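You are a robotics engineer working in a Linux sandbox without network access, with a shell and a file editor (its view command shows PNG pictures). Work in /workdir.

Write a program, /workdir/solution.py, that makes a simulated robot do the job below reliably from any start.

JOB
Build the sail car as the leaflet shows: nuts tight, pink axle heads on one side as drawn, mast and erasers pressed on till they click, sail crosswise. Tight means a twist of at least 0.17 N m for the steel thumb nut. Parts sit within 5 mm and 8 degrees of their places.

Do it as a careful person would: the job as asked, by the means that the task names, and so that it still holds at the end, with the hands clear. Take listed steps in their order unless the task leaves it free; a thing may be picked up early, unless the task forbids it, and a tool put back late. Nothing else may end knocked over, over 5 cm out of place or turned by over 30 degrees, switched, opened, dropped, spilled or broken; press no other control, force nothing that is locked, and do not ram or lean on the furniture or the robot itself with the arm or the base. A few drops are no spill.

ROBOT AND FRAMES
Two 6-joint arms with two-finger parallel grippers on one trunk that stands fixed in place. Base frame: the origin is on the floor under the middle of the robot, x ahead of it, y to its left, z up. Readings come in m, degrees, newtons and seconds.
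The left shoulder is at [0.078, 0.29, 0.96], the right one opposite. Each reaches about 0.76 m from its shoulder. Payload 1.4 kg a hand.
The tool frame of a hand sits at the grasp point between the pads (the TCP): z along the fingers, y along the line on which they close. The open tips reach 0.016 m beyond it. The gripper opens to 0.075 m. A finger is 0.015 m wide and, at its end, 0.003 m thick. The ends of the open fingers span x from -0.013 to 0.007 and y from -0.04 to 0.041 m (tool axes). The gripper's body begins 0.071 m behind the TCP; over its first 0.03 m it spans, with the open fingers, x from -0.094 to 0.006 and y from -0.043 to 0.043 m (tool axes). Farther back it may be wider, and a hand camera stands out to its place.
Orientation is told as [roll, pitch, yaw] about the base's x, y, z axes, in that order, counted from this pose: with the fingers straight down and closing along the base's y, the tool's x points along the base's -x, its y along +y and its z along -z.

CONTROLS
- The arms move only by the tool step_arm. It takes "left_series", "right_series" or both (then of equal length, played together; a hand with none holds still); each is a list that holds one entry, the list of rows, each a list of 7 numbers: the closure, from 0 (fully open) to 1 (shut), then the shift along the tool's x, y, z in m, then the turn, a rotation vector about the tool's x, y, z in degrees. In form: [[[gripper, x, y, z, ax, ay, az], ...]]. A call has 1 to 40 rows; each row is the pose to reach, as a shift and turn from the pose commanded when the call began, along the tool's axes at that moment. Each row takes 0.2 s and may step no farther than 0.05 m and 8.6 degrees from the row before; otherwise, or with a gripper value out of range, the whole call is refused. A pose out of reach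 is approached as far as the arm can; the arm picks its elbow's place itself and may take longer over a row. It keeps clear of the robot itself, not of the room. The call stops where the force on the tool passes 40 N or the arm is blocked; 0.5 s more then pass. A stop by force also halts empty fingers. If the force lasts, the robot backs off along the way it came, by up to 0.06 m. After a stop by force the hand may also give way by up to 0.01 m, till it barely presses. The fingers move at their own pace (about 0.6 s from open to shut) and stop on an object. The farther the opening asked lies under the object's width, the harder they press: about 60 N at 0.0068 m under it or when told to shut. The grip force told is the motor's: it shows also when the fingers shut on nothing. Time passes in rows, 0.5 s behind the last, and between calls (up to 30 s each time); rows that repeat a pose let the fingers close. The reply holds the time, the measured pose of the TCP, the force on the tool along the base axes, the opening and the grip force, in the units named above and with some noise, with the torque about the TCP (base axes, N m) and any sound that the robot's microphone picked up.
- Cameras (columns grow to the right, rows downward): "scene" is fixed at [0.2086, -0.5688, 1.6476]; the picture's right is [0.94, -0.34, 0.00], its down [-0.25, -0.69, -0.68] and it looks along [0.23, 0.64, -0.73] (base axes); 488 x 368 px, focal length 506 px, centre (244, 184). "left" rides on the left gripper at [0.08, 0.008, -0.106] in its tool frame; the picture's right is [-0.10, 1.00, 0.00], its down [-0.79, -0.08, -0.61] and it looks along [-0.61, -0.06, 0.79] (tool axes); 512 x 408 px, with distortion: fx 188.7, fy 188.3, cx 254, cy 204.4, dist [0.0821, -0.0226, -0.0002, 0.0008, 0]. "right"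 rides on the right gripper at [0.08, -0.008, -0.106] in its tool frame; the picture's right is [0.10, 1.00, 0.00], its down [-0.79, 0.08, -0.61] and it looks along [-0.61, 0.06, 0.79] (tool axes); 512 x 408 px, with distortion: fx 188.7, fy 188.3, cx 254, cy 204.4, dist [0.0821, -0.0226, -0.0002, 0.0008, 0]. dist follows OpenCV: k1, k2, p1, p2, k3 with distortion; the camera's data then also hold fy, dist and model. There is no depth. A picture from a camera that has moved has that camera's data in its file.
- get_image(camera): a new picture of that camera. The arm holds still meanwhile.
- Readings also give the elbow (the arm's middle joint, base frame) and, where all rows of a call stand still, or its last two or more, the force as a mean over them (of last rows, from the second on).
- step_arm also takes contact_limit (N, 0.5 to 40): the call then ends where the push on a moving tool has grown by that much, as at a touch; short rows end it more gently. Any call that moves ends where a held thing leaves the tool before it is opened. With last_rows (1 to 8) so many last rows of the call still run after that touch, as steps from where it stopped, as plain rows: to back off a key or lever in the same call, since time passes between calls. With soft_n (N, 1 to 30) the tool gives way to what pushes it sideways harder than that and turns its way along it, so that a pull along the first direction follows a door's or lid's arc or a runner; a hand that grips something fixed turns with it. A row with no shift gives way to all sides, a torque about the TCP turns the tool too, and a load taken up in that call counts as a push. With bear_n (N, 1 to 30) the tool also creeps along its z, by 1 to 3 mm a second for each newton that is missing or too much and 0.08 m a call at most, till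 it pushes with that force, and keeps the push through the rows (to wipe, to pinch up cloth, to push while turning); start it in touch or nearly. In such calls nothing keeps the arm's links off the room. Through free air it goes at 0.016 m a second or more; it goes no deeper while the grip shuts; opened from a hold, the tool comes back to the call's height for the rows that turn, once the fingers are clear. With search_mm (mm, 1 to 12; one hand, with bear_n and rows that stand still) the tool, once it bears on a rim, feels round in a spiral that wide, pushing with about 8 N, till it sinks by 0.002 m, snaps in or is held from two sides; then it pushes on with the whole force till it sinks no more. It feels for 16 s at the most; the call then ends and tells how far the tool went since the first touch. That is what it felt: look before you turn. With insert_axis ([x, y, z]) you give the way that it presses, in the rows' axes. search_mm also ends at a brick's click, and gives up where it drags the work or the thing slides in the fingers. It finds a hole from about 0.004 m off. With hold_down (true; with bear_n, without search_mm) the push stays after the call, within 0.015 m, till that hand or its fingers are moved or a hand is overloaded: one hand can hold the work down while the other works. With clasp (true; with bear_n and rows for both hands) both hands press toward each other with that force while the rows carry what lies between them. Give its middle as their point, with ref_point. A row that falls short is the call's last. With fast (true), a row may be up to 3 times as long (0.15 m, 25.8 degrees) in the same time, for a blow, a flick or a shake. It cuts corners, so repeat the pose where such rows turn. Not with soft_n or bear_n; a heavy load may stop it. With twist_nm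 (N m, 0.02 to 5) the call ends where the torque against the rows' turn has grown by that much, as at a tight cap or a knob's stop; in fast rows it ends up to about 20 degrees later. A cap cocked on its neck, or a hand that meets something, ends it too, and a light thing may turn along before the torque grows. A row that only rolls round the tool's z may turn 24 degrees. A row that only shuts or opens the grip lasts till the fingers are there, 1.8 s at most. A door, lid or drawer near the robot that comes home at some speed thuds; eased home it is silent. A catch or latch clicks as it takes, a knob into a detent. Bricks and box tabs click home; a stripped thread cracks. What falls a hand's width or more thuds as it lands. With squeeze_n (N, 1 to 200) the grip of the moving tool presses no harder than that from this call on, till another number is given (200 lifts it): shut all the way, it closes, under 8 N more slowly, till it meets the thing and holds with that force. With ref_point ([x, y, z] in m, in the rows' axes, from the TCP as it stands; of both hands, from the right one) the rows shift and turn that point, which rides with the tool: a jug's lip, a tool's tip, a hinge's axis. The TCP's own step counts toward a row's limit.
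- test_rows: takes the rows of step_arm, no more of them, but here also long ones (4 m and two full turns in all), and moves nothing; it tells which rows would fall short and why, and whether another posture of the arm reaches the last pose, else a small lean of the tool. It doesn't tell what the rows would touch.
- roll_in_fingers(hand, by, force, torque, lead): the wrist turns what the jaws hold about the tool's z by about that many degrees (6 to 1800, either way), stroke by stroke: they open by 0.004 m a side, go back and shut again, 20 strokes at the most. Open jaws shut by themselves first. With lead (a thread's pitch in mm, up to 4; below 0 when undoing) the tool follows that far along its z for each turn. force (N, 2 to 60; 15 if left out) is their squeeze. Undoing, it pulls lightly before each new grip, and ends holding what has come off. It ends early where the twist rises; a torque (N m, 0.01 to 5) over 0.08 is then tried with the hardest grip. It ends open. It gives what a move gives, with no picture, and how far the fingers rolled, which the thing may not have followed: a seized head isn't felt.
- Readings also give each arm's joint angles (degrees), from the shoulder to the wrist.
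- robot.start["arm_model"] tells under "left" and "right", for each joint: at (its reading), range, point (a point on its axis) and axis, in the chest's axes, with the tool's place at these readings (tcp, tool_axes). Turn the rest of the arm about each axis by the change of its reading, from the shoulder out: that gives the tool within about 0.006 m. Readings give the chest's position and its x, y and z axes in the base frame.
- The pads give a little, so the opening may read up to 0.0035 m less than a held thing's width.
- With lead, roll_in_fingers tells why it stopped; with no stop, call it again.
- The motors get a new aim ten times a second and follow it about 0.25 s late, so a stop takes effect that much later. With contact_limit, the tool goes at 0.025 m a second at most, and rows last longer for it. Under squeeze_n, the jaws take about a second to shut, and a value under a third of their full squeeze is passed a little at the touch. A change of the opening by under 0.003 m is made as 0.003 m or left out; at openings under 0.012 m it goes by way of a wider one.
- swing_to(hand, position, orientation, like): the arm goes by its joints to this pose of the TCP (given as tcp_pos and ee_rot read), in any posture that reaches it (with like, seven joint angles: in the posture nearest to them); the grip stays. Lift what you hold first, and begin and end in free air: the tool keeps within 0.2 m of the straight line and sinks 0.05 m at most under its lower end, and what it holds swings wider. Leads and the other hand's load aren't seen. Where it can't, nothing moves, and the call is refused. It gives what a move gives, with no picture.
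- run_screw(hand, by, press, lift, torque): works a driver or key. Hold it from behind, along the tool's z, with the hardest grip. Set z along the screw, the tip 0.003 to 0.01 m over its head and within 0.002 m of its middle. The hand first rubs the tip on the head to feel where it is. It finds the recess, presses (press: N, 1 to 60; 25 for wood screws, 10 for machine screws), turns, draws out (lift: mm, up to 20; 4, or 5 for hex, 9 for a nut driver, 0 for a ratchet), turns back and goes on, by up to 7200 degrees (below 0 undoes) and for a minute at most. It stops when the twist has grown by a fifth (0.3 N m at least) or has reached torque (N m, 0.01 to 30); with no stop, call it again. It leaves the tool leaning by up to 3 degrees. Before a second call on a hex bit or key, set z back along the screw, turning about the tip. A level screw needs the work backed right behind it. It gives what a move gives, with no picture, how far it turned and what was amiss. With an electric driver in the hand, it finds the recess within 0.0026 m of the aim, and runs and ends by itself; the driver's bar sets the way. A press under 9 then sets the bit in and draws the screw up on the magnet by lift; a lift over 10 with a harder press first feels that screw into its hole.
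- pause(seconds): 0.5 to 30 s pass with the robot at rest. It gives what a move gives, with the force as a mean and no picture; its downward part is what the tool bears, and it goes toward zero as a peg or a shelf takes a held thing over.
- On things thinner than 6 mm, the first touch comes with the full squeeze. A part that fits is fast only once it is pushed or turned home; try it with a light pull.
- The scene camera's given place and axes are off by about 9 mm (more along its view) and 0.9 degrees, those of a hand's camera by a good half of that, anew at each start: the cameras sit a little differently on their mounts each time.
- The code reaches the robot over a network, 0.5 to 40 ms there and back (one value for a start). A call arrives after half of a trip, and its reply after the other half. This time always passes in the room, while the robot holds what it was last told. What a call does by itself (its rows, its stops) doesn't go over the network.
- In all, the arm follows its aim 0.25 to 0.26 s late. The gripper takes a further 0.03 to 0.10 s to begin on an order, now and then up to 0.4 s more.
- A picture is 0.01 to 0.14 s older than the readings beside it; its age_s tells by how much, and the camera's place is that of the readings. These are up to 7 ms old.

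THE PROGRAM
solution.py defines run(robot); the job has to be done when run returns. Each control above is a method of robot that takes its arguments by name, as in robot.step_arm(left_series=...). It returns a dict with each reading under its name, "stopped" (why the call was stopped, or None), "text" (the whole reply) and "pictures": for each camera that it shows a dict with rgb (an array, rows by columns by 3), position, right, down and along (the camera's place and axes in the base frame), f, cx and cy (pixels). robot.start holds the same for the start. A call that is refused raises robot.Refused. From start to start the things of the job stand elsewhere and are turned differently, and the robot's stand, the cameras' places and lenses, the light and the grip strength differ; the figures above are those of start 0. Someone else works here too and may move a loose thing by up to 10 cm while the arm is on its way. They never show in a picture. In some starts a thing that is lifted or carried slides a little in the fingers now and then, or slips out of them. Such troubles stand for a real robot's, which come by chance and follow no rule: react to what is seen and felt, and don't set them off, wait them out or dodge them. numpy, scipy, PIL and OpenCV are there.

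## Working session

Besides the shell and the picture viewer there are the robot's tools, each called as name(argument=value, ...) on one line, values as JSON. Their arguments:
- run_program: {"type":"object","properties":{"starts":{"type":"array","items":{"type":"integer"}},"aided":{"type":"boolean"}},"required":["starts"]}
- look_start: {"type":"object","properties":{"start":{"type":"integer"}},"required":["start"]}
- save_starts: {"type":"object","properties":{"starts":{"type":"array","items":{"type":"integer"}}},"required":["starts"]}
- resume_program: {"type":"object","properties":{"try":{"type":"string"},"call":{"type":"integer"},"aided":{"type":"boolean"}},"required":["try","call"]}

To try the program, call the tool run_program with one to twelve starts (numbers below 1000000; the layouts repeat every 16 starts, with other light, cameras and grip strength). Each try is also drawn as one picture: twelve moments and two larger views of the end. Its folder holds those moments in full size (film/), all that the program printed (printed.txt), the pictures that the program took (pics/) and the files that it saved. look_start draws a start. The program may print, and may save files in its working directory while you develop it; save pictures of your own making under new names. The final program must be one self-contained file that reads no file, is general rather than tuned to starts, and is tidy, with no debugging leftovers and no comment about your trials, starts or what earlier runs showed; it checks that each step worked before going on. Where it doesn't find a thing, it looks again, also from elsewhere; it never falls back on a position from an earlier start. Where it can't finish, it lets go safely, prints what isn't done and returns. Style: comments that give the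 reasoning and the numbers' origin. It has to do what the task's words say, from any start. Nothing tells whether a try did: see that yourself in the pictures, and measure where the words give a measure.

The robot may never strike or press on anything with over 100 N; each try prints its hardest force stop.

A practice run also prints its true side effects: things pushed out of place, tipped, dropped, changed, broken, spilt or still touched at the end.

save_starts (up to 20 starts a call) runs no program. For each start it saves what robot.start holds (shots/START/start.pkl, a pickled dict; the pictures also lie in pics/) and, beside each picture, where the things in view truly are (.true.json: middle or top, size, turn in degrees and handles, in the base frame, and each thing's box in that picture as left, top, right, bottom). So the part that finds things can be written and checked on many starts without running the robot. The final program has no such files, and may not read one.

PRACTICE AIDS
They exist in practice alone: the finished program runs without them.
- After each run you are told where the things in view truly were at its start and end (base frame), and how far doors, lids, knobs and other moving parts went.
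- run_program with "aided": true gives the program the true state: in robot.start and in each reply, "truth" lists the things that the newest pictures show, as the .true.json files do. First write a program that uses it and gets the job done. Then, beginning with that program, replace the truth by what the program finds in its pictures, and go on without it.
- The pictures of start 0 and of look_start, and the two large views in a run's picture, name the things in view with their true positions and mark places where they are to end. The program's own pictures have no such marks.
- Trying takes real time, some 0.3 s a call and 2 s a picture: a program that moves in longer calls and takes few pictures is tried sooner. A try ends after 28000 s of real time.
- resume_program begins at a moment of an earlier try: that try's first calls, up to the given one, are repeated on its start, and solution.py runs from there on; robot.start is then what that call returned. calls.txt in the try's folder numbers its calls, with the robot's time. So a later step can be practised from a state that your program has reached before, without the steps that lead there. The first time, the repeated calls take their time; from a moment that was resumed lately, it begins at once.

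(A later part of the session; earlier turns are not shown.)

```bash
cd /workdir; cat dev/dbg.py dev/full.py dev/bench.py dev/lib.py; cat /tmp/b3.py; cat /tmp/mk2.sh
```

```text
def _overlay(view, things, wanted, z=2, hand=()):
    im = cv2.resize(view.rgb.astype(np.uint8), None, fx=z, fy=z, interpolation=cv2.INTER_CUBIC)
    e = edges_of(view, things, wanted, 3)
    for p in view.project(e.points):
        q = np.rint((p+0.5)*z-0.5).astype(int); im[q[1], q[0]] = (255, 0, 0)
    return im
_N = [0]
_F = open('dbg.txt', 'w', buffering=1)
def dbg(*a): print('#%d t%.0f c%.0f' % (calls(), next(l[2]['time_s'] for l in LOG[::-1] if 'time_s' in l[2]), time.process_time()), *a, file=_F)
def calls(): return len(LOG) - 1 + BASE[0]
BASE = [0]
def r1(v): return np.round(np.asarray(v, float), 1) + 0
def _note(self, fit, views, marks, doubts, seen):
    _N[0] += 1; s = 'L%d' % _N[0]
    for arm, v in views.items():
        s += ' %s %.2f n%d x%s' % (arm.name[0], fit.share(marks, v), sum(len(e) for e in fit.sets if e.view is v), r1(fit.x[fit.block(v)]))
        if SAVE: cv2.imwrite('look%03d%s.jpg' % (_N[0], arm.name[0]), _overlay(v, fit.things, fit.wanted)[..., ::-1], [1, 90])
    for t in doubts: s += ' | %s %.2f/%.2f t%.2f n%d x%s p%s z%s%s' % (t.name, fit.share([t]), seen[t], self.tint(views.values(), fit.things, t), fit.weights([t]).sum(), r1(fit.x[fit.block(t)]), r1(t.p), np.round(t.axis, 2) + 0, _err(t))
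    dbg(s)
SAVE = True
_TN = {'hub eraser': 'hub', 'mast eraser': 'orange', 'sail': 'card'}
def _err(t):
    """Aided runs only: how far the estimate is from the nearest true thing of that name in the last two pictures."""
    ts = [u for l in LOG[-2:] if l[0] == 'get_image' for u in l[2].get('truth', []) if _TN.get(t.name, t.name) in u['name']]
    if not ts: return ''
    ds = [t.centre - (np.array(u['centre']) - np.r_[CENTRE[my_start() % 16], .751]) * 1000 for u in ts]
    return ' E%s' % np.round(min(ds, key=np.linalg.norm)).astype(int)
Seeing.note = _note
def _wrap(cls, name, after):
    f = getattr(cls, name)
    def g(self, *a, **k):
        o = f(self, *a, **k); after(self, o, *a, **k); return o
    setattr(cls, name, g)
_M = [0]
def _n2(self, part, score, level, share, merit, fresh): _M[0] = max(_M[0], merit)
Seeing.note2 = _n2
def _hunted(self, o, view, part):
    dbg('hunt', part.name, o, '%.2f' % _M[0], *((r1(part.centre), np.round(part.axis, 2), part.sure) if o else ())); _M[0] = 0
_wrap(Seeing, 'hunt', _hunted)
def _before(cls, name, before):
    f = getattr(cls, name)
    def g(self, *a, **k):
        before(self, *a, **k); return f(self, *a, **k)
    setattr(cls, name, g)
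def _taking(self, o):
    dbg('TAKE', o.part.name, o.arm.name, 'cost %.1f' % o.cost, 'z src', np.round((o.part.T @ o.like @ o.grasp)[:3, 2], 2), 'dst', np.round((o.places[-1] @ o.grasp)[:3, 2], 2), 'at', r1(o.places[-1][:3, 3]), 'g', r1(o.grasp[:3, 3]), 'q', np.round(o.arm.flaws.joints(o.places[-1] @ o.grasp)))
_before(Handling, 'take', _taking)
def _called(self, o, control, **k):
    extra = [l for l in said(o) if 'joints allow' not in l and not l.startswith(('truth', 'stops so far'))]
    if extra: dbg('   said', extra)
_wrap(Moving, 'call', _called)
_wrap(Fitting, 'short_of', lambda self, o, arm, place, way: dbg('  short %s %.1f' % (arm.name[0], o), r1(arm.load.p - place[:3, 3]), r1(turn_of(arm.load.T @ inv(place))), 'lag', r1(arm.aim - arm.q), 'gap %.1f' % arm.gap))
_wrap(Screwing, 'twist', lambda self, o, arm, nut: dbg('  twist %.2f' % o, 'lag', np.round(arm.aim - arm.q, 2), r1(apply(inv(arm.T), nut.p)), 'gap %.1f' % arm.gap))
_wrap(Screwing, 'sweep', lambda self, o, arm, opening, poses, **k: dbg('  sweep', opening, len(poses), r1(offset(poses[-1], arm.T)), 'gap %.1f' % arm.gap))
_wrap(Screwing, 'best_stroke', lambda self, o, nut: dbg('stroke', o[0].name, o[1], o[2][[0, -1]]))
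_wrap(Fitting, 'press', lambda self, o, *a: dbg('pressed', a[0].load.fast))
def _ti(self, *a):
    Exception.__init__(self, *a); dbg('!!!', type(self).__name__, str(a[0])[:200], '<'.join(f.name for f in traceback.extract_stack()[-2:-8:-1]))
import traceback
Trouble.__init__ = _ti
_wrap(Moving, 'home_in', lambda self, o, arm, T, at, *a, **k: dbg('  home', r1(apply(arm.T, at) - apply(T, at)), r1(turn_of(arm.T @ inv(T)))))
_wrap(Moving, 'grip', lambda self, o, arm, *a, **k: dbg('  grip', arm.name, *a, 'gap %.1f' % arm.gap))

CENTRE={0:(.498,.095),2:(.498,.095),3:(.498,.095),12:(.498,.095),1:(.498,.045),7:(.498,.045),9:(.498,.045),10:(.498,.045),4:(.498,-.005),11:(.498,-.005),5:(.448,.045),6:(.448,.095),13:(.448,.095),15:(.448,.095),8:(.448,-.005),14:(.448,.145)}
import re
def my_start():
    m = re.findall(r'start(\d+)', os.getcwd()); return int(m[-1]) if m else None
def tr(c, cameras, *names, near=None):
    """Aided runs only: logs the truth of the named things."""
    if not AIDED[0]: return
    seen = []
    for cam in cameras:
        for t in c.robot.get_image(camera=cam).get('truth', []):
            p = (np.array(t['centre']) - np.r_[CENTRE[my_start() % 16], .751]) * 1000
            s = '%s %s y%s t%s' % (t['name'].split()[-1], np.round(p).astype(int), t.get('yaw'), t.get('tilt'))
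            if any(n in t['name'] for n in names) and s not in seen and (near is None or near(p)): seen.append(s)
    dbg('   TRUTH', ' | '.join(seen))
AIDED = [False]
_ARM = ('q', 'aim', 'droop', 'opening', 'mount', 'hold', 'width', 'engaged', 'cast')
_PART = ('T', 'known', 'sure', 'stored', 'doubt', 'fitted', 'fast')
def checkpoint(c, name, **extra):
    st = dict(call=calls(), chassis=c.chassis.T, parts=[{k: getattr(p, k) for k in _PART} for p in c.parts], extra=extra, lanes=c.room_made,
              arms=[dict({k: getattr(a, k, None) for k in _ARM}, flaws=dict(a.flaws.__dict__), load=c.parts.index(a.load) if a.load else None) for a in c.arms],
              start=START[0])
    pickle.dump(st, open('cp_%s.pkl' % name, 'wb')); dbg('checkpoint', name)
START = [None]
def restore(cls, robot):
    """A fresh object, or, in a resumed try, the one of the checkpoint named in dev/resume.txt."""
    AIDED[0] = 'truth' in robot.start
    if robot.start['time_s'] < 0.5:
        START[0] = robot.start
        return cls(robot), None
    st = pickle.load(open('/workdir/' + [l for l in open('/workdir/dev/resume.txt').read().split() if 'start%d/' % my_start() in l][-1], 'rb'))
    now, robot.start = robot.start, st['start']; START[0] = st['start']; BASE[0] = st['call']
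    c = cls(robot); c.chassis.T = st['chassis']; c.room_made = st.get('lanes', False)
    for p, d in zip(c.parts, st['parts']): p.__dict__.update(d)
    for a, d in zip(c.arms, st['arms']):
        a.flaws.__dict__.update(d.pop('flaws')); n = d.pop('load'); a.__dict__.update(d)
        a.load = None if n is None else c.parts[n]; q = a.q; a.take(now)
        if np.abs(q - a.q).max() > 0.3: print('resume: joints differ', a.q - q)
    return c, st['extra']
def said(reply=None):
    return [l for l in (reply or LOG[-1][2])['text'].splitlines() if not l.startswith(('left_', 'right_', 'chest', 'time_s'))]
# The whole job with checkpoints; JOBS may limit a start to the steps whose names hold one of the words.
def run(robot):
    robot = Rec(robot)
    try:
        if JOBS.get(my_start()) == 'probe': return probe(robot)
        c, extra = restore(Building, robot)
        words, attempt, steps = JOBS.get(my_start()), c.attempt, c.steps
        c.steps = lambda: [(name, done or bool(i and words and not any(w in name for w in words)), step) for i, (name, done, step) in enumerate(steps())]
        def go(name, step, troubled, n):
            i = [s[0] for s in steps()].index(name)
            dbg('=== STEP', i, name, 'go', n)
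            bad = attempt(name, step, troubled, n)
            tr(c, ['scene'], *[n for k, v in NAMES.items() if k in name for n in v])
            if not bad: checkpoint(c, '%d' % i, step=i)
            return bad
        c.attempt = go
        c.build()
        dbg('END')
    except Exception as e:
        dbg(traceback.format_exc()[-900:]); print('CRASHED', repr(e))
    finally:
        dump()
NAMES = {'deck': ['deck'], 'nut': ['nut'], 'room': ['orange'], 'wheel': ['wheel'], 'axle': ['axle', 'wheel'], 'hub': ['hub', 'axle'], 'the mast': ['mast', 'chassis'], 'sail': ['card']}
def _pt(self, o, arm, *a, **k): tr(self, [arm.name], arm.load.name.split()[0][:4], *['wheel'] * (arm.load.name == 'axle'), *['axle'] * ('hub' in arm.load.name), near=lambda p: abs(p[1]) < 170)
_wrap(Fitting, 'press', _pt); _wrap(Fitting, 'feed', _pt)
def probe(robot):
    """Where does the robot refuse to go near its body? Rows in toward the chest, with random tool orientations."""
    c, out, rng = Building(robot), [], np.random.default_rng(0)
    for arm in c.arms: c.anchor(arm)
    for n in range(700):
        arm = c.arms[n % 2]
        while True:
            R = spin(2, rng.uniform(-120, 120)) @ spin(0, rng.normal() * 25) @ spin(1, -rng.uniform(-30, 80)) @ spin(2, rng.uniform(-110, 110)) @ DOWN
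            y, z = arm.side * rng.uniform(-150, 400), rng.uniform(-215, -120)
            T = np.array([pose((x, y, z), R) for x in np.arange(450, 200, -10.0)])
            q, spare = solve_joints(T, arm.side)
            ok = (spare > 5) & (q > LOWEST - 5).all(1) & (q < HIGHEST + 5).all(1)
            if ok[:10].all(): break
        k = len(ok) if ok.all() else ok.argmin()
        aims = list(np.linspace(arm.aim, q[0], 9)[1:-1]) + list(q[:k])
        try: text = robot.test_rows(**{arm.name + '_series': [arm.rows(aims)]})['text']
        except robot.Refused as e: text = 'REFUSED ' + str(e)
        out.append((arm.side, np.array(aims), text))
    pickle.dump(out, open('probe.pkl', 'wb'))
GOES = 4
CAR = ['deck', 'room', 'wheel', 'axle', 'hub']
TOP = ['deck', 'nut', 'mast', 'sail']
JOBS = {}
exec(open('/workdir/dev/lib.py').read())
def at_call(run, cp, n, log=None):
    """The state of a checkpoint with the arms as at call n, and the view taken by that call."""
    c = load_cp(f'runs/{run}/cp_{cp}.pkl'); log = log or pickle.load(open(f'/workdir/runs/{run}/log.pkl', 'rb'))
    last = next(o for name, k, o in log[n::-1] if name != 'get_image')
    for a in c.arms: a.take(last)
    name, k, o = log[n]; arm = c.left if k['camera'] == 'left' else c.right
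    v = View(o['pictures'][arm.name]); v.T = arm.T @ arm.mount; v.arm = arm
    return c, arm, v, o.get('truth')
FITS = []
Seeing.note = lambda self, fit, *a: FITS.append(fit)
def zoom(fit, part, size=500, margin=12):
    v = fit.views[0]; e = fit.sets[0]; own = e.source == fit.things.index(part)
    px = fit.projector()(fit.x)[0] if False else v.project(e.points)
    lo, hi = px[own].min(0) - margin, px[own].max(0) + margin; z = size / (hi - lo).max()
    im = cv2.warpAffine(v.rgb, np.array([[z, 0, -z * lo[0]], [0, z, -z * lo[1]]]), (size, size), flags=cv2.INTER_CUBIC).clip(0, 255).astype(np.uint8)
    for p, n, h, w in zip(px[own], e.normal[own], fit.hits[:len(e)][own], e.plain[own]):
        q = (p - lo) * z; cv2.circle(im, tuple(np.rint(q).astype(int)), 1 + int(3 * w), (0, 255, 0) if h else (255, 0, 0), -1)
    return im[..., ::-1]
import glob, pickle, sys, time
for _f in sorted(glob.glob('/workdir/src/[a-i]_*.py')): exec(compile(open(_f).read(), _f, 'exec'))
np.set_printoptions(precision=2, suppress=True, linewidth=170)
CENTRE={0:(.498,.095),2:(.498,.095),3:(.498,.095),12:(.498,.095),1:(.498,.045),7:(.498,.045),9:(.498,.045),10:(.498,.045),4:(.498,-.005),11:(.498,-.005),5:(.448,.045),6:(.448,.095),13:(.448,.095),15:(.448,.095),8:(.448,-.005),14:(.448,.145)}
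import json
def truth(s, name):
    out=[]
    for cam in ('scene','left','right'):
        for t in json.load(open(f'/workdir/shots/{s%16}/pics/000_{cam}.true.json'))['things']:
            if name in t['name'] and not any(np.allclose(t['centre'],o['centre'],atol=0.002) for o in out): out.append(t)
    return out
def board_of(s, p): return (np.array(p)-np.r_[CENTRE[s%16],.751])*1000
def runviews(run):
    log=pickle.load(open(f'{run}/log.pkl','rb'))
    ps=[o['pictures'][k['camera']] for n,k,o in log if n=='get_image'][-4:]
    out=[]
    for p,(n,T,A) in zip(ps,pickle.load(open(f'{run}/views.pkl','rb'))):
        v=View(p); v.T=T; out.append((n,v,A))
    return out
def load_cp(path, cls=None):
    st = pickle.load(open('/workdir/' + path, 'rb'))
    class R:
        class Refused(Exception): pass
        start = st['start']
    c = (cls or Building)(R()); c.chassis.T = st['chassis']
    for p, d in zip(c.parts, st['parts']): p.__dict__.update(d); p.fitted = bool(p.fitted)
    for a, d in zip(c.arms, st['arms']):
        a.flaws.__dict__.update(d.pop('flaws')); n = d.pop('load'); a.__dict__.update(d)
        a.load = None if n is None else c.parts[n]; a.refresh()
    return c
exec(open('/workdir/dev/bench.py').read())
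ims=[]
for run,cp,n,k in (('021_start49',11,485,1),('021_start50',10,395,0),('021_start62',11,387,1)):
    c,arm,v,tr=at_call(run,cp,n)
    a=c.axles[k]; c.study({arm:v},{a:GROOVED}); fit=FITS[-1]
    print(fit.share([a]), c.tint([v],fit.things,a))
    ims.append(zoom(fit,a,440,6))
cv2.imwrite('/tmp/v.png',np.hstack(ims))
cd /workdir
(timeout 560 python dev/mock.py "range(16,24)" $1 > /tmp/m1.txt 2>&1 &  timeout 560 python dev/mock.py "range(24,32)" $1 > /tmp/m2.txt 2>&1; wait)
cat /tmp/m1.txt /tmp/m2.txt | python -c "
import sys,re
for l in sys.stdin:
    if l.startswith('LAYOUT'): print('\n'+' '.join(l.split()[1:3]),end=': ')
    elif 'FAIL' in l or 'Error' in l: print(l.strip(),end=' | ')
    elif ' cost ' in l: print(re.sub(r' src.*','',l.strip()).replace(' cost','').replace('left','L').replace('right','R').replace(' eraser',''),end=' | ')
    elif 'mm/N' in l: print('N'+l.split(' N')[1].rstrip().replace(' False',''),end=' | ')
print()"
```

```bash
cd /workdir; grep -n "STEP\|!!!" runs/021_start52/dbg.txt | cut -c1-170; echo; awk 'NR>=28 && NR<=110' runs/021_start52/dbg.txt | grep -v sweep | cut -c1-260
```

```text
1:#0 t0 c0 === STEP 0 finding the kit go 0
9:#9 t15 c5 === STEP 1 the deck go 0
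32:#36 t50 c12 === STEP 2 the rear nut go 0
37:#39 t56 c14 !!! Trouble the nut is no longer where it was take<g<carry<bring<hook_in<fit_nut
39:#40 t56 c14 === STEP 2 the rear nut go 1
94:#106 t192 c17 === STEP 3 the front nut go 0
104:#127 t219 c18 !!! NoWay no place from which the right hand sees it watch<check_hold<hook_in<fit_nut<attempt<go
111:#133 t227 c19 !!! Trouble the nut has not stayed in its place confirm<fit_nut<attempt<go<build<run
113:#134 t227 c19 === STEP 3 the front nut go 1
138:#171 t284 c30 !!! Trouble the nut has not stayed in its place confirm<fit_nut<attempt<go<build<run
140:#172 t284 c30 === STEP 3 the front nut go 2
151:#191 t309 c32 !!! NoWay no place from which the right hand sees it watch<check_hold<hook_in<fit_nut<attempt<go
158:#203 t322 c33 !!! Trouble something holds the left hand up home_in<g<hook_in<fit_nut<attempt<go
160:#204 t322 c33 === STEP 3 the front nut go 3
167:#215 t335 c34 !!! NoWay no place from which the right hand sees it watch<check_hold<hook_in<fit_nut<attempt<go
174:#227 t348 c35 !!! Trouble something holds the left hand up home_in<g<hook_in<fit_nut<attempt<go

#33 t48 c12   grip right 74.0 gap 74.2
#35 t50 c12 L9 r 0.81 n2300 x[ 1.7  1.3  1.9  0.2  0.1 -0.1] | deck 0.90/0.90 t0.95 n283 x[-0.1  0.4  0.4  0.  -0.1  0.1] p[-0.1  0.3 36.4] z[0. 0. 1.] E[0 0 0]
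#36 t50 c12    TRUTH deck [ 0  0 36] y-90.0 t0
#36 t50 c12 checkpoint 1
#36 t50 c12 === STEP 2 the rear nut go 0
#36 t50 c12 TAKE nut left cost 1.5 z src [ 0.29 -0.25 -0.92] dst [ 0.26 -0.22 -0.94] at [-28.   -0.2  53. ] g [-3.   0.  13.1] q [37. 51. 68. 41. 89. -3.]
#39 t56 c13 L10 l 0.69 n1586 x[ 0.5  0.1 -0.3  0.   0.1 -0.1] | nut 0.12/0.00 t0.50 n53 x[ 0.1  0.   0.  -0.1 -0.2  0. ] p[-116.1   45.3    7. ] z[-0.04  0.04  1.  ] E[-27 -45   0]
#39 t56 c13 L11 l 0.69 n1580 x[ 0.   0.  -0.1  0.   0.   0. ] | nut 0.19/0.00 t0.50 n50 x[-5.8 -8.   0.5  0.3  0.1  0.2] p[-116.1   45.3    7. ] z[-0.04  0.04  1.  ] E[-27 -45   0]
#39 t56 c14 hunt nut True 1.06 [-88.9  90.3   7.1] [-0.  0.  1.] True
#39 t56 c14 !!! Trouble the nut is no longer where it was take<g<carry<bring<hook_in<fit_nut
#40 t56 c14    TRUTH nut [-89  90   7] y70.0 t0 | nut [-125 -115    7] y90.0 t0
#40 t56 c14 === STEP 2 the rear nut go 1
#40 t56 c14 TAKE nut right cost 1.1 z src [ 0.22  0.26 -0.94] dst [ 0.26  0.22 -0.94] at [-28.   -0.2  53. ] g [-3.   0.  13.1] q [36. 51. 68. 42. 89. -4.]
#43 t63 c14 L12 r 0.85 n1482 x[ 0.4 -0.7 -0.7  0.3 -0.1  0. ] | nut 0.61/0.61 t0.50 n58 x[ 0.   0.1  0.1  0.1 -0.1  0. ] p[-88.9  90.4   7.1] z[0. 0. 1.] E[0 0 0]
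#43 t63 c15 L13 r 0.85 n1487 x[0.  0.  0.  0.1 0.  0. ] | nut 0.68/0.00 t0.50 n61 x[-0.3 -0.4  0.4  1.7 -0.1 -0.1] p[-88.9  90.4   7.1] z[0. 0. 1.] E[0 0 0]
#47 t67 c15   home [ 0.3  0.1 -1.2] [ 0.  -0.1  0.1]
#49 t69 c15   home [ 0.5 -0.6  0.1] [-0.1  0.1  0. ]
#50 t70 c15   grip right 0 20 gap 24.0
#53 t73 c15 L14 r 0.78 n1822 x[ 0.4  0.7  0.6 -0.2  0.   0. ] | nut 0.75/0.75 t0.50 n56 x[ 0.   0.1 -0.3  0.  -0.5  0. ] p[-31.   -2.7  63.7] z[-0.14 -0.1   0.98] E[ 1  1 -1] | chassis 0.65/0.65 t0.94 n291 x[ 0.  -0.3  0.   0.   0.   0.1] p[ 0.  -0.5  0. ] z[0
#55 t75 c15   home [-0.5 -0.5 -0.5] [0.  0.3 0.1]
#56 t79 c15   short r -1.6 [-0.1 -0.3 -1.6] [ 0.1 -0.2 40.1] lag [ 0.   0.8 -0.4  1.8  0.  -0.1] gap 23.8
#58 t81 c15   grip right 41.5 gap 41.5
#60 t82 c15 L15 r 0.74 n1794 x[-0.6  1.5  0.  -0.1  0.  -0.1] | nut 0.72/0.72 t0.50 n57 x[-0.2  0.2  0.1  0.2 -0.6  0. ] p[-28.2  -0.4  53.1] z[-0.01  0.    1.  ] E[0 0 0]
#60 t82 c15 L16 r 0.74 n1796 x[-0.1  0.3  0.   0.   0.   0. ] | nut 0.84/0.00 t0.50 n59 x[ 0.1  0.1 -0.1  2.4 -0.6  0. ] p[-28.2  -0.4  53.1] z[-0.01  0.    1.  ] E[0 0 0]
#60 t82 c15 stroke right 10 [500 290]
#62 t86 c16 L17 r 0.75 n1527 x[ 1.3  0.6 -1.   0.2  0.4  0.2] | nut 0.63/0.63 t0.50 n65 x[0.  0.  0.1 0.  0.  0. ] p[-28.1  -0.4  53.1] z[-0.01  0.    1.  ] E[0 0 0]
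#77 t138 c16   grip right 36.0 gap 35.8
#78 t138 c16 L18 r 0.66 n1739 x[-0.8 -0.9  0.4  0.1  0.   0.1] | nut 0.78/0.78 t0.50 n62 x[ 0.1  0.1 -0.4  0.   0.   0. ] p[-28.   -0.3  48.7] z[0. 0. 1.] E[0 0 0]
#89 t178 c16   grip right 36.0 gap 36.0
#95 t184 c16   home [-1.2  0.8 -1.9] [-0.1  0.   0.1]
#96 t185 c16   grip right 0 200 gap 23.8
#97 t186 c16   twist 0.23 lag [-0.11  0.05 -0.06 -0.01 -0.13  1.74] [-0.8  0.  10.5] gap 23.8
#98 t187 c16   twist 0.18 lag [-0.09 -0.03  0.03 -0.14 -0.14  1.45] [-1.3 -0.2 10.2] gap 23.5
#99 t187 c16   twist 0.18 lag [-0.01 -0.12  0.07 -0.22 -0.1   1.42] [-1.9  0.4  9.7] gap 23.5
#100 t188 c16   twist 0.24 lag [ 0.05 -0.15  0.15 -0.21  0.12  1.77] [-1.6  0.5  9.8] gap 23.5
#101 t189 c16   twist 0.34 lag [ 0.07  0.2  -0.57  0.35  0.27  2.28] [-1.7  0.7  9.6] gap 23.3
#103 t190 c16   grip right 36.0 gap 36.2
#105 t192 c17 L19 r 0.78 n1915 x[ 0.7  0.4  0.4  0.   0.  -0.2] | nut 0.76/0.76 t0.50 n65 x[-0.3  0.5  0.7  0.8 -0.7  0. ] p[-28.3  -0.1  47.7] z[-0.01 -0.01  1.  ] E[ 0 -1  1]
#106 t192 c17    TRUTH nut [-28   1  47] y37.0 t0 | nut [-125 -115    7] y90.0 t0
#106 t192 c17 checkpoint 2
#106 t192 c17 === STEP 3 the front nut go 0
#106 t192 c17 TAKE nut left cost 1.4 z src [ 0.32 -0.38 -0.87] dst [ 0.43 -0.25 -0.87] at [28.  -0.4 53. ] g [-4.9  0.  12.5] q [34. 53. 68. 29. 92.  3.]
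#109 t198 c17 L20 l 0.76 n1423 x[ 1.9  0.6 -0.2  0.1  0.5  0. ] | nut 0.88/0.88 t0.50 n54 x[ 0.1  0.   0.  -0.1  0.   0.1] p[-125.  -115.     7.1] z[0. 0. 1.] E[0 0 0]
#112 t201 c17   home [ 0.6 -0.7 -0.5] [-0.3  0.1 -0.1]
#114 t203 c17   home [0.6 0.2 0.5] [ 0.  -0.1  0. ]
#115 t205 c17   grip left 0 20 gap 24.0
#118 t208 c17 L21 l 0.48 n1672 x[-0.4 -2.6 -0.8  0.4 -0.1  0.3] | nut 0.82/0.82 t0.50 n41 x[ 2.8 -0.1  1.6  0.  -0.9  0. ] p[23.1 -1.3 62.7] z[-0.15  0.1   0.98] E[3 0 0] | chassis 0.11/0.42 t0.82 n268 x[-0.1 -0.2  0.   0.   0.  -0.1] p[ 0.  -0.5  0. ] z[0. 0.
#120 t209 c18 L22 l 0.66 n1637 x[-0.8 -0.9  0.1 -0.1 -0.1  0. ] | nut 0.84/0.84 t0.50 n46 x[ 0.4 -0.1  0.1  0.   0.8  0. ] p[26.5  1.4 65.2] z[-0.13  0.09  0.99] E[ 2 -2 -1] | chassis 0.58/0.58 t0.85 n258 x[ 0.4  0.3  0.   0.   0.  -1. ] p[0.4 0.1 0. ] z[0. 0.
#125 t213 c18   home [ 0.  -1.6  2. ] [ 0.  -0.1 -0.1]
#126 t217 c18   short l 3.9 [-0.2  0.4  3.9] [  0.1  -0.1 -29.1] lag [ 0.   1.2  0.3  1.4 -0.1  0. ] gap 24.0
#127 t219 c18 !!! NoWay no place from which the right hand sees it watch<check_hold<hook_in<fit_nut<attempt<go
#128 t219 c19 L23 l 0.65 n1665 x[ 1.   1.7  0.9 -0.1  0.1 -0.2] | nut 0.87/0.87 t0.50 n42 x[ 0.2 -0.1  0.   0.  -0.7  0. ] p[24.7  2.9 61.1] z[-0.15  0.1   0.98] E[ 3 -1 -1] | chassis 0.57/0.57 t0.88 n263 x[ 0.  -0.2  0.   0.   0.  -0.2] p[0.4 0.  0. ] z[0. 0.
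#128 t219 c19   home [-0.6  0.1 -0.4] [-0.2 -0.4  0. ]
#129 t224 c19   short l -0.9 [-9.6  6.4 -0.9] [  1.    2.3 -29. ] lag [-0.1  1.2 -0.2 -0.7 -0.3  0. ] gap 24.0
#131 t225 c19   grip left 41.5 gap 42.0
#133 t227 c19 L24 l 0.68 n1800 x[ 0.9  0.9  0.2  0.  -0.1  0. ] | nut 0.25/0.00 t0.50 n41 x[-0.1  0.6 -0.6  0.   0.   0. ] p[28.4 -0.5 53. ] z[0. 0. 1.] E[12 -9  4]
#133 t227 c19 L25 l 0.68 n1808 x[0.1 0.1 0.  0.  0.  0. ] | nut 0.59/0.59 t0.50 n47 x[-5.5  4.2 -8.1  1.   0.3  0. ] p[22.9  3.7 44.9] z[ 0.01 -0.02  1.  ] E[ 7 -4 -4]
```

```bash
cd /workdir; awk 'NR>=111 && NR<=176' runs/021_start52/dbg.txt | grep -v sweep | cut -c1-330; ls runs/021_start52/ | head -60 | tr '\n' ' '
```

```text
#133 t227 c19 !!! Trouble the nut has not stayed in its place confirm<fit_nut<attempt<go<build<run
#134 t227 c19    TRUTH nut [-28   1  47] y37.0 t0 | nut [16  8 49] y108.0 t23
#134 t227 c19 === STEP 3 the front nut go 1
#134 t227 c26 TAKE nut left cost 12.0 z src [-0.   -0.63 -0.78] dst [ 0.38 -0.66 -0.64] at [10.  90.  11.7] g [ 9.4  0.  11.7] q [ 17.  41. 111. -14.  59. -31.]
#136 t239 c27 L26 l 0.86 n1632 x[ 2.3  0.1 -0.1  0.2 -0.1  0.3] | nut 0.14/0.00 t0.50 n30 x[-0.1  0.1  0.   0.   0.   0. ] p[22.9  3.7 44.9] z[ 0.01 -0.02  1.  ] E[ 7 -4 -4]
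#136 t239 c27 L27 l 0.86 n1641 x[0.1 0.1 0.  0.  0.  0. ] | nut 0.85/0.85 t0.50 n39 x[-8.3  5.3 -0.6 -1.2 -0.8 -0.2] p[14.6  9.  44.2] z[-0.01  0.    1.  ] E[-1  1 -5]
#138 t242 c27   home [-0.6 -0.5 -1.1] [0.1 0.1 0.1]
#142 t245 c27   home [ 1.5 -0.4  1.2] [-0.4 -0.3  0.1]
#143 t246 c27   grip left 0 20 gap 25.7
#146 t253 c27 L28 l 0.61 n1513 x[-0.7 -0.8  1.4  0.  -0.2  0.1] | nut 0.60/0.60 t0.50 n36 x[-0.1  0.3  0.1  0.   0.1  0. ] p[ 9.1 89.3 27.5] z[-0.5   0.87  0.01] E[ 3 -5  1]
#146 t253 c27 L29 l 0.62 n1511 x[ 0.  -0.1  0.1  0.   0.   0. ] | nut 0.82/0.82 t0.50 n36 x[ 0.6  0.5 -0.3  0.  -1.6  0.2] p[ 9.2 90.1 27.4] z[-0.5   0.87 -0.02] E[ 3 -4  0]
#150 t257 c27   grip left 41.5 gap 41.8
#152 t259 c28 L30 l 0.65 n1703 x[0.2 0.2 0.1 0.  0.  0. ] | nut 0.57/0.57 t0.50 n51 x[ 4.5  4.7 -0.2 -1.6 -1.  -2.6] p[14.5 94.7 11.5] z[-0.46  0.89 -0.03] E[ 3 -4 -1]
#152 t259 c28 TAKE nut left cost 3.0 z src [ 0.31 -0.59 -0.74] dst [-0.15 -0.75 -0.64] at [28.4 -0.5 53. ] g [7.9 0.  7.3] q [16. 71. 53. 49. 40. 98.]
#154 t260 c28 L31 l 0.62 n1872 x[ 0.7  1.9 -1.6 -0.2 -0.1 -0.2] | nut 0.58/0.58 t0.50 n49 x[-0.1  0.4  0.   0.   0.  -0.6] p[14.4 95.1 11.5] z[-0.45  0.89 -0.03] E[ 3 -4 -2]
#154 t260 c28 L32 l 0.62 n1883 x[ 0.1  0.4 -0.4 -0.1  0.  -0.1] | nut 0.75/0.00 t0.50 n52 x[-1.8  1.9  0.8  0.6  0.3 -7.1] p[14.4 95.1 11.5] z[-0.45  0.89 -0.03] E[ 3 -4 -2]
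#155 t262 c28   home [0.4 0.3 1.3] [-0.2  0.   0.1]
#158 t264 c28   home [-0.1 -0.1 -0.2] [-0.1  0.1  0. ]
#159 t266 c28   grip left 0 20 gap 25.2
#162 t272 c29 L33 l 0.84 n2245 x[-0.3  0.6 -0.6  0.1 -0.1  0.1] | nut 0.57/0.57 t0.50 n35 x[0.  0.2 0.2 0.  0.1 0. ] p[26.4  1.  67.1] z[-0.15  0.1   0.98] E[-1 -1 -4] | chassis 0.81/0.81 t0.89 n134 x[ 0.1  0.1  0.   0.   0.  -0.1] p[0.5 0.1 0. ] z[0. 0. 1.] E[0 0 0]
#162 t272 c29 L34 l 0.83 n2241 x[ 0.   0.1 -0.1  0.   0.   0. ] | nut 0.83/0.83 t0.50 n32 x[-0.6  0.2  1.9  0.1  7.1  0.1] p[26.2 -0.2 65.5] z[-0.13  0.22  0.97] E[-1 -2 -5]
#164 t274 c29 L35 l 0.83 n2046 x[-2.2 -0.4 -0.7  0.1  0.1 -0.3] | nut 0.87/0.87 t0.50 n38 x[0.1 0.  0.  0.  0.2 0. ] p[28.3  2.3 63.7] z[-0.14  0.1   0.99] E[-1 -2 -6] | chassis 0.83/0.83 t0.84 n179 x[ 0.1  0.   0.   0.   0.  -0.1] p[0.6 0.1 0. ] z[0. 0. 1.] E[0 0 0]
#166 t276 c29   home [-0.2  0.4  0.1] [ 0.2  0.  -0.1]
#167 t280 c29   short l -5.0 [-5.7  6.5 -5. ] [ 2.4  0.  80.4] lag [ 0.2  1.  -0.7 -0.6  1.2  0.2] gap 25.2
#169 t282 c29   grip left 41.5 gap 41.3
#171 t284 c29 L36 l 0.83 n1872 x[1.3 1.1 1.1 0.  0.  0.2] | nut 0.04/0.00 t0.50 n42 x[-0.3  0.3 -0.1  0.   0.   0. ] p[28.6 -0.5 53. ] z[0. 0. 1.] E[  8 -10   3]
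#171 t284 c30 L37 l 0.83 n1874 x[0.2 0.1 0.1 0.  0.  0. ] | nut 0.58/0.58 t0.50 n49 x[-8.4 11.4 -1.1 -2.6 -1.4  0. ] p[20.1 10.9 51.9] z[-0.02  0.05  1.  ] E[-1  1  2]
#171 t284 c30 !!! Trouble the nut has not stayed in its place confirm<fit_nut<attempt<go<build<run
#172 t284 c30    TRUTH nut [-28   1  47] y37.0 t0 | nut [21 10 50] y101.0 t34
#172 t284 c30 === STEP 3 the front nut go 2
#172 t284 c30 TAKE nut left cost 0.0 z src [ 0.63 -0.39 -0.67] dst [ 0.61 -0.36 -0.71] at [28.6 -0.5 53. ] g [-6.   0.   9.4] q [34. 43. 93. -2. 92.  2.]
#174 t289 c30 L38 l 0.65 n1724 x[ 0.   0.9  0.4  0.   0.1 -0.1] | nut 0.64/0.64 t0.50 n35 x[ 0.2 -0.6  1.5  0.3  0.3  0. ] p[20.3 10.3 53.3] z[-0.02  0.04  1.  ] E[-1  0  3]
#174 t289 c30 L39 l 0.65 n1739 x[0.  0.2 0.1 0.  0.  0. ] | nut 0.27/0.00 t0.50 n41 x[ 9.1 11.3  0.9 -0.2  0.4 -0.2] p[20.3 10.3 53.3] z[-0.02  0.04  1.  ] E[-1  0  3]
#176 t291 c30   home [-0.7 -0.2 -1. ] [-0.2 -0.1 -0.1]
#180 t295 c30   home [ 0.5 -0.2  0.1] [-0.1  0.  -0.1]
#181 t296 c30   grip left 0 20 gap 24.0
#184 t299 c31 L40 l 0.64 n1534 x[-0.9  0.6 -0.6 -0.2  0.   0. ] | nut 0.57/0.57 t0.50 n32 x[0.  0.  0.  0.  0.1 0. ] p[26.7  0.6 67.6] z[-0.14  0.09  0.99] E[0 1 5] | chassis 0.67/0.67 t0.96 n236 x[ 0.  -0.2  0.   0.   0.   0. ] p[ 0.6 -0.1  0. ] z[0. 0. 1.] E[0 0 0]
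#184 t299 c31 L41 l 0.64 n1532 x[-0.2  0.1 -0.1 -0.1  0.   0. ] | nut 0.54/0.00 t0.50 n40 x[ 1.6  0.1 -1.7  0.   5.8  0. ] p[26.7  0.7 67.6] z[-0.14  0.09  0.99] E[0 1 5]
#189 t303 c31   home [ 2.3 -1.4  3.6] [-0.6 -0.9  0. ]
#190 t307 c31   short l 9.5 [ 3.2 -2.3  9.5] [ -0.4  -1.3 -30. ] lag [ 0.   1.7  0.4  3.6 -0.1  0.1] gap 24.0
#191 t309 c32 !!! NoWay no place from which the right hand sees it watch<check_hold<hook_in<fit_nut<attempt<go
#192 t309 c32 L42 l 0.64 n1448 x[ 0.8  0.2  0.5 -0.1  0.1  0. ] | nut 0.69/0.69 t0.50 n31 x[-1.1  0.1 -0.6  0.   0.5  0. ] p[28.6 -0.7 67.5] z[-0.15  0.1   0.98] E[0 1 6] | chassis 0.68/0.68 t0.96 n236 x[-0.2  0.   0.   0.   0.   0.1] p[ 0.4 -0.1  0. ] z[0. 0. 1.] E[1 0 0]
#192 t309 c32 L43 l 0.63 n1444 x[0.4 0.1 0.3 0.  0.  0. ] | nut 0.66/0.00 t0.50 n31 x[-0.1  0.1  0.7  0.1  6.6 -0.1] p[28.6 -0.7 67.5] z[-0.15  0.1   0.98] E[0 1 6]
#196 t313 c32   home [ 3.5 -2.4  4.5] [-0.5 -0.9  0.1]
#197 t317 c32   short l 10.6 [ 3.7 -2.6 10.6] [ -0.4  -1.3 -30.1] lag [ 0.   1.7  0.6  3.4 -0.1  0.1] gap 24.0
#199 t318 c32 L44 l 0.61 n1361 x[ 0.   0.4  0.1 -0.1  0.   0. ] | nut 0.61/0.61 t0.50 n29 x[-0.5  0.  -0.3  0.   0.3  0. ] p[29.6 -1.8 68. ] z[-0.16  0.1   0.98] E[0 1 7] | chassis 0.65/0.65 t0.97 n229 x[-0.1  0.   0.   0.   0.   0. ] p[ 0.3 -0.1  0. ] z[0. 0. 1.] E[1 0 0]
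#199 t318 c33 L45 l 0.61 n1360 x[ 0.   0.2  0.1 -0.1  0.   0. ] | nut 0.60/0.00 t0.50 n27 x[-0.3  0.   0.5  0.   1.   0. ] p[29.6 -1.8 68. ] z[-0.16  0.1   0.98] E[0 1 7]
#203 t322 c33 !!! Trouble something holds the left hand up home_in<g<hook_in<fit_nut<attempt<go
#204 t322 c33    TRUTH nut [-28   1  47] y37.0 t0 | nut [28 -2 62] y98.0 t37
#204 t322 c33 === STEP 3 the front nut go 3
#206 t323 c33 L46 l 0.62 n1345 x[-0.3 -0.6  0.   0.   0.   0. ] | nut 0.64/0.64 t0.50 n32 x[0.1 0.  0.  0.  0.1 0. ] p[27.1 -1.  68. ] z[-0.17  0.11  0.98] E[-1  1  6]
#206 t323 c33 L47 l 0.62 n1342 x[-0.2 -0.4  0.   0.   0.   0. ] | nut 0.66/0.00 t0.50 n35 x[-0.2  0.   0.9  0.   2.8  0. ] p[27.1 -1.  68. ] z[-0.17  0.11  0.98] E[-1  1  6]
#208 t325 c33 L48 l 0.67 n1726 x[-0.6 -0.4 -0.4  0.  -0.1  0. ] | nut 0.65/0.65 t0.50 n34 x[-0.1  0.  -0.1  0.   0.1  0. ] p[26.9 -2.6 66.4] z[ 0.15 -0.1   0.98] E[ 1 -1  6] | chassis 0.57/0.57 t0.83 n328 x[-0.2  0.1  0.   0.   0.   0.1] p[0.1 0.  0. ] z[0. 0. 1.] E[1 0 0]
#208 t325 c34 L49 l 0.67 n1722 x[-0.1 -0.1 -0.1  0.  -0.1  0. ] | nut 0.58/0.00 t0.50 n30 x[ 0.5  0.  -1.1  0.1 -1.5 -0.1] p[26.9 -2.6 66.4] z[ 0.15 -0.1   0.98] E[ 1 -1  6]
#213 t329 c34   home [ 2.9 -1.4  4.2] [-0.8 -0.6 -0.1]
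#214 t333 c34   short l 9.9 [ 4.6 -4.8  9.9] [ -0.1  -1.6 -50.4] lag [-0.3  1.4  1.   3.3  0.2  0. ] gap 24.0
#215 t335 c34 !!! NoWay no place from which the right hand sees it watch<check_hold<hook_in<fit_nut<attempt<go
#216 t335 c35 L50 l 0.66 n1702 x[ 0.1 -0.3  0.2 -0.1  0.   0. ] | nut 0.60/0.60 t0.50 n34 x[-1.1 -0.1 -0.7  0.   0.3  0. ] p[35.8 -6.  67.1] z[ 0.12 -0.09  0.99] E[ 2 -1  8] | chassis 0.60/0.60 t0.84 n299 x[-0.2  0.1  0.   0.   0.   0.1] p[-0.1  0.   0. ] z[0. 0. 1.] E[0 0 0]
#216 t335 c35 L51 l 0.66 n1705 x[ 0.  -0.2  0.1  0.   0.   0. ] | nut 0.65/0.00 t0.50 n46 x[ -1.    0.   -1.6   0.  -16.5   0. ] p[35.8 -6.  67.1] z[ 0.12 -0.09  0.99] E[ 2 -1  8]
#220 t339 c35   home [ 5.3 -3.3  2.2] [-0.8 -1.5  0.1]
#221 t343 c35   short l 10.5 [ 7.6 -3.9 10.5] [  0.   -1.9 -50.8] lag [0.  1.1 1.6 3.2 0.3 0.2] gap 24.0
#223 t345 c35 L52 l 0.66 n1718 x[-0.4 -0.8  0.3  0.   0.   0.1] | nut 0.44/0.44 t0.50 n30 x[-0.5  0.  -0.2  0.   0.3  0. ] p[37.3 -6.4 65.9] z[ 0.12 -0.08  0.99] E[ 2 -1  8] | chassis 0.62/0.62 t0.88 n255 x[-0.2  0.4  0.   0.   0.   0.5] p[-0.2  0.3  0. ] z[0. 0. 1.] E[0 0 0]
#223 t345 c35 L53 l 0.66 n1722 x[-0.2 -0.5  0.2  0.   0.   0. ] | nut 0.65/0.65 t0.50 n33 x[ -4.    0.   -0.4   0.  -16.    0. ] p[38.9 -8.3 68.5] z[-0.05  0.13  0.99] E[ 4 -3 11]
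#227 t348 c35 !!! Trouble something holds the left hand up home_in<g<hook_in<fit_nut<attempt<go
#228 t348 c35    TRUTH nut [-29   0  47] y38.0 t0 | nut [29  6 59] y86.0 t4
#230 t350 c35 L54 l 0.65 n1757 x[ 0.2  2.  -0.4 -0.1 -0.1 -0.1] | nut 0.34/0.00 t0.50 n38 x[-0.3  0.1  0.   0.   0.1  0. ] p[33.8  1.5 69.1] z[-0.01  0.03  1.  ] E[ 5 -4 10]
calls.txt cp_0.pkl cp_1.pkl cp_2.pkl dbg.txt film film.png log.pkl look001l.jpg look002r.jpg look003l.jpg look004r.jpg look005r.jpg look006r.jpg look007r.jpg look008r.jpg look009r.jpg look010l.jpg look011l.jpg look012r.jpg look013r.jpg look014r.jpg look015r.jpg look016r.jpg look017r.jpg look018r.jpg look019r.jpg look020l.jpg look021l.jpg look022l.jpg look023l.jpg look024l.jpg look025l.jpg look026l.jpg look027l.jpg look028l.jpg look029l.jpg look030l.jpg look031l.jpg look032l.jpg look033l.jpg look034l.jpg look035l.jpg look036l.jpg look037l.jpg look038l.jpg look039l.jpg look040l.jpg look041l.jpg look042l.jpg look043l.jpg look044l.jpg look045l.jpg look046l.jpg look047l.jpg look048l.jpg look049l.jpg look050l.jpg look051l.jpg look052l.jpg 
```

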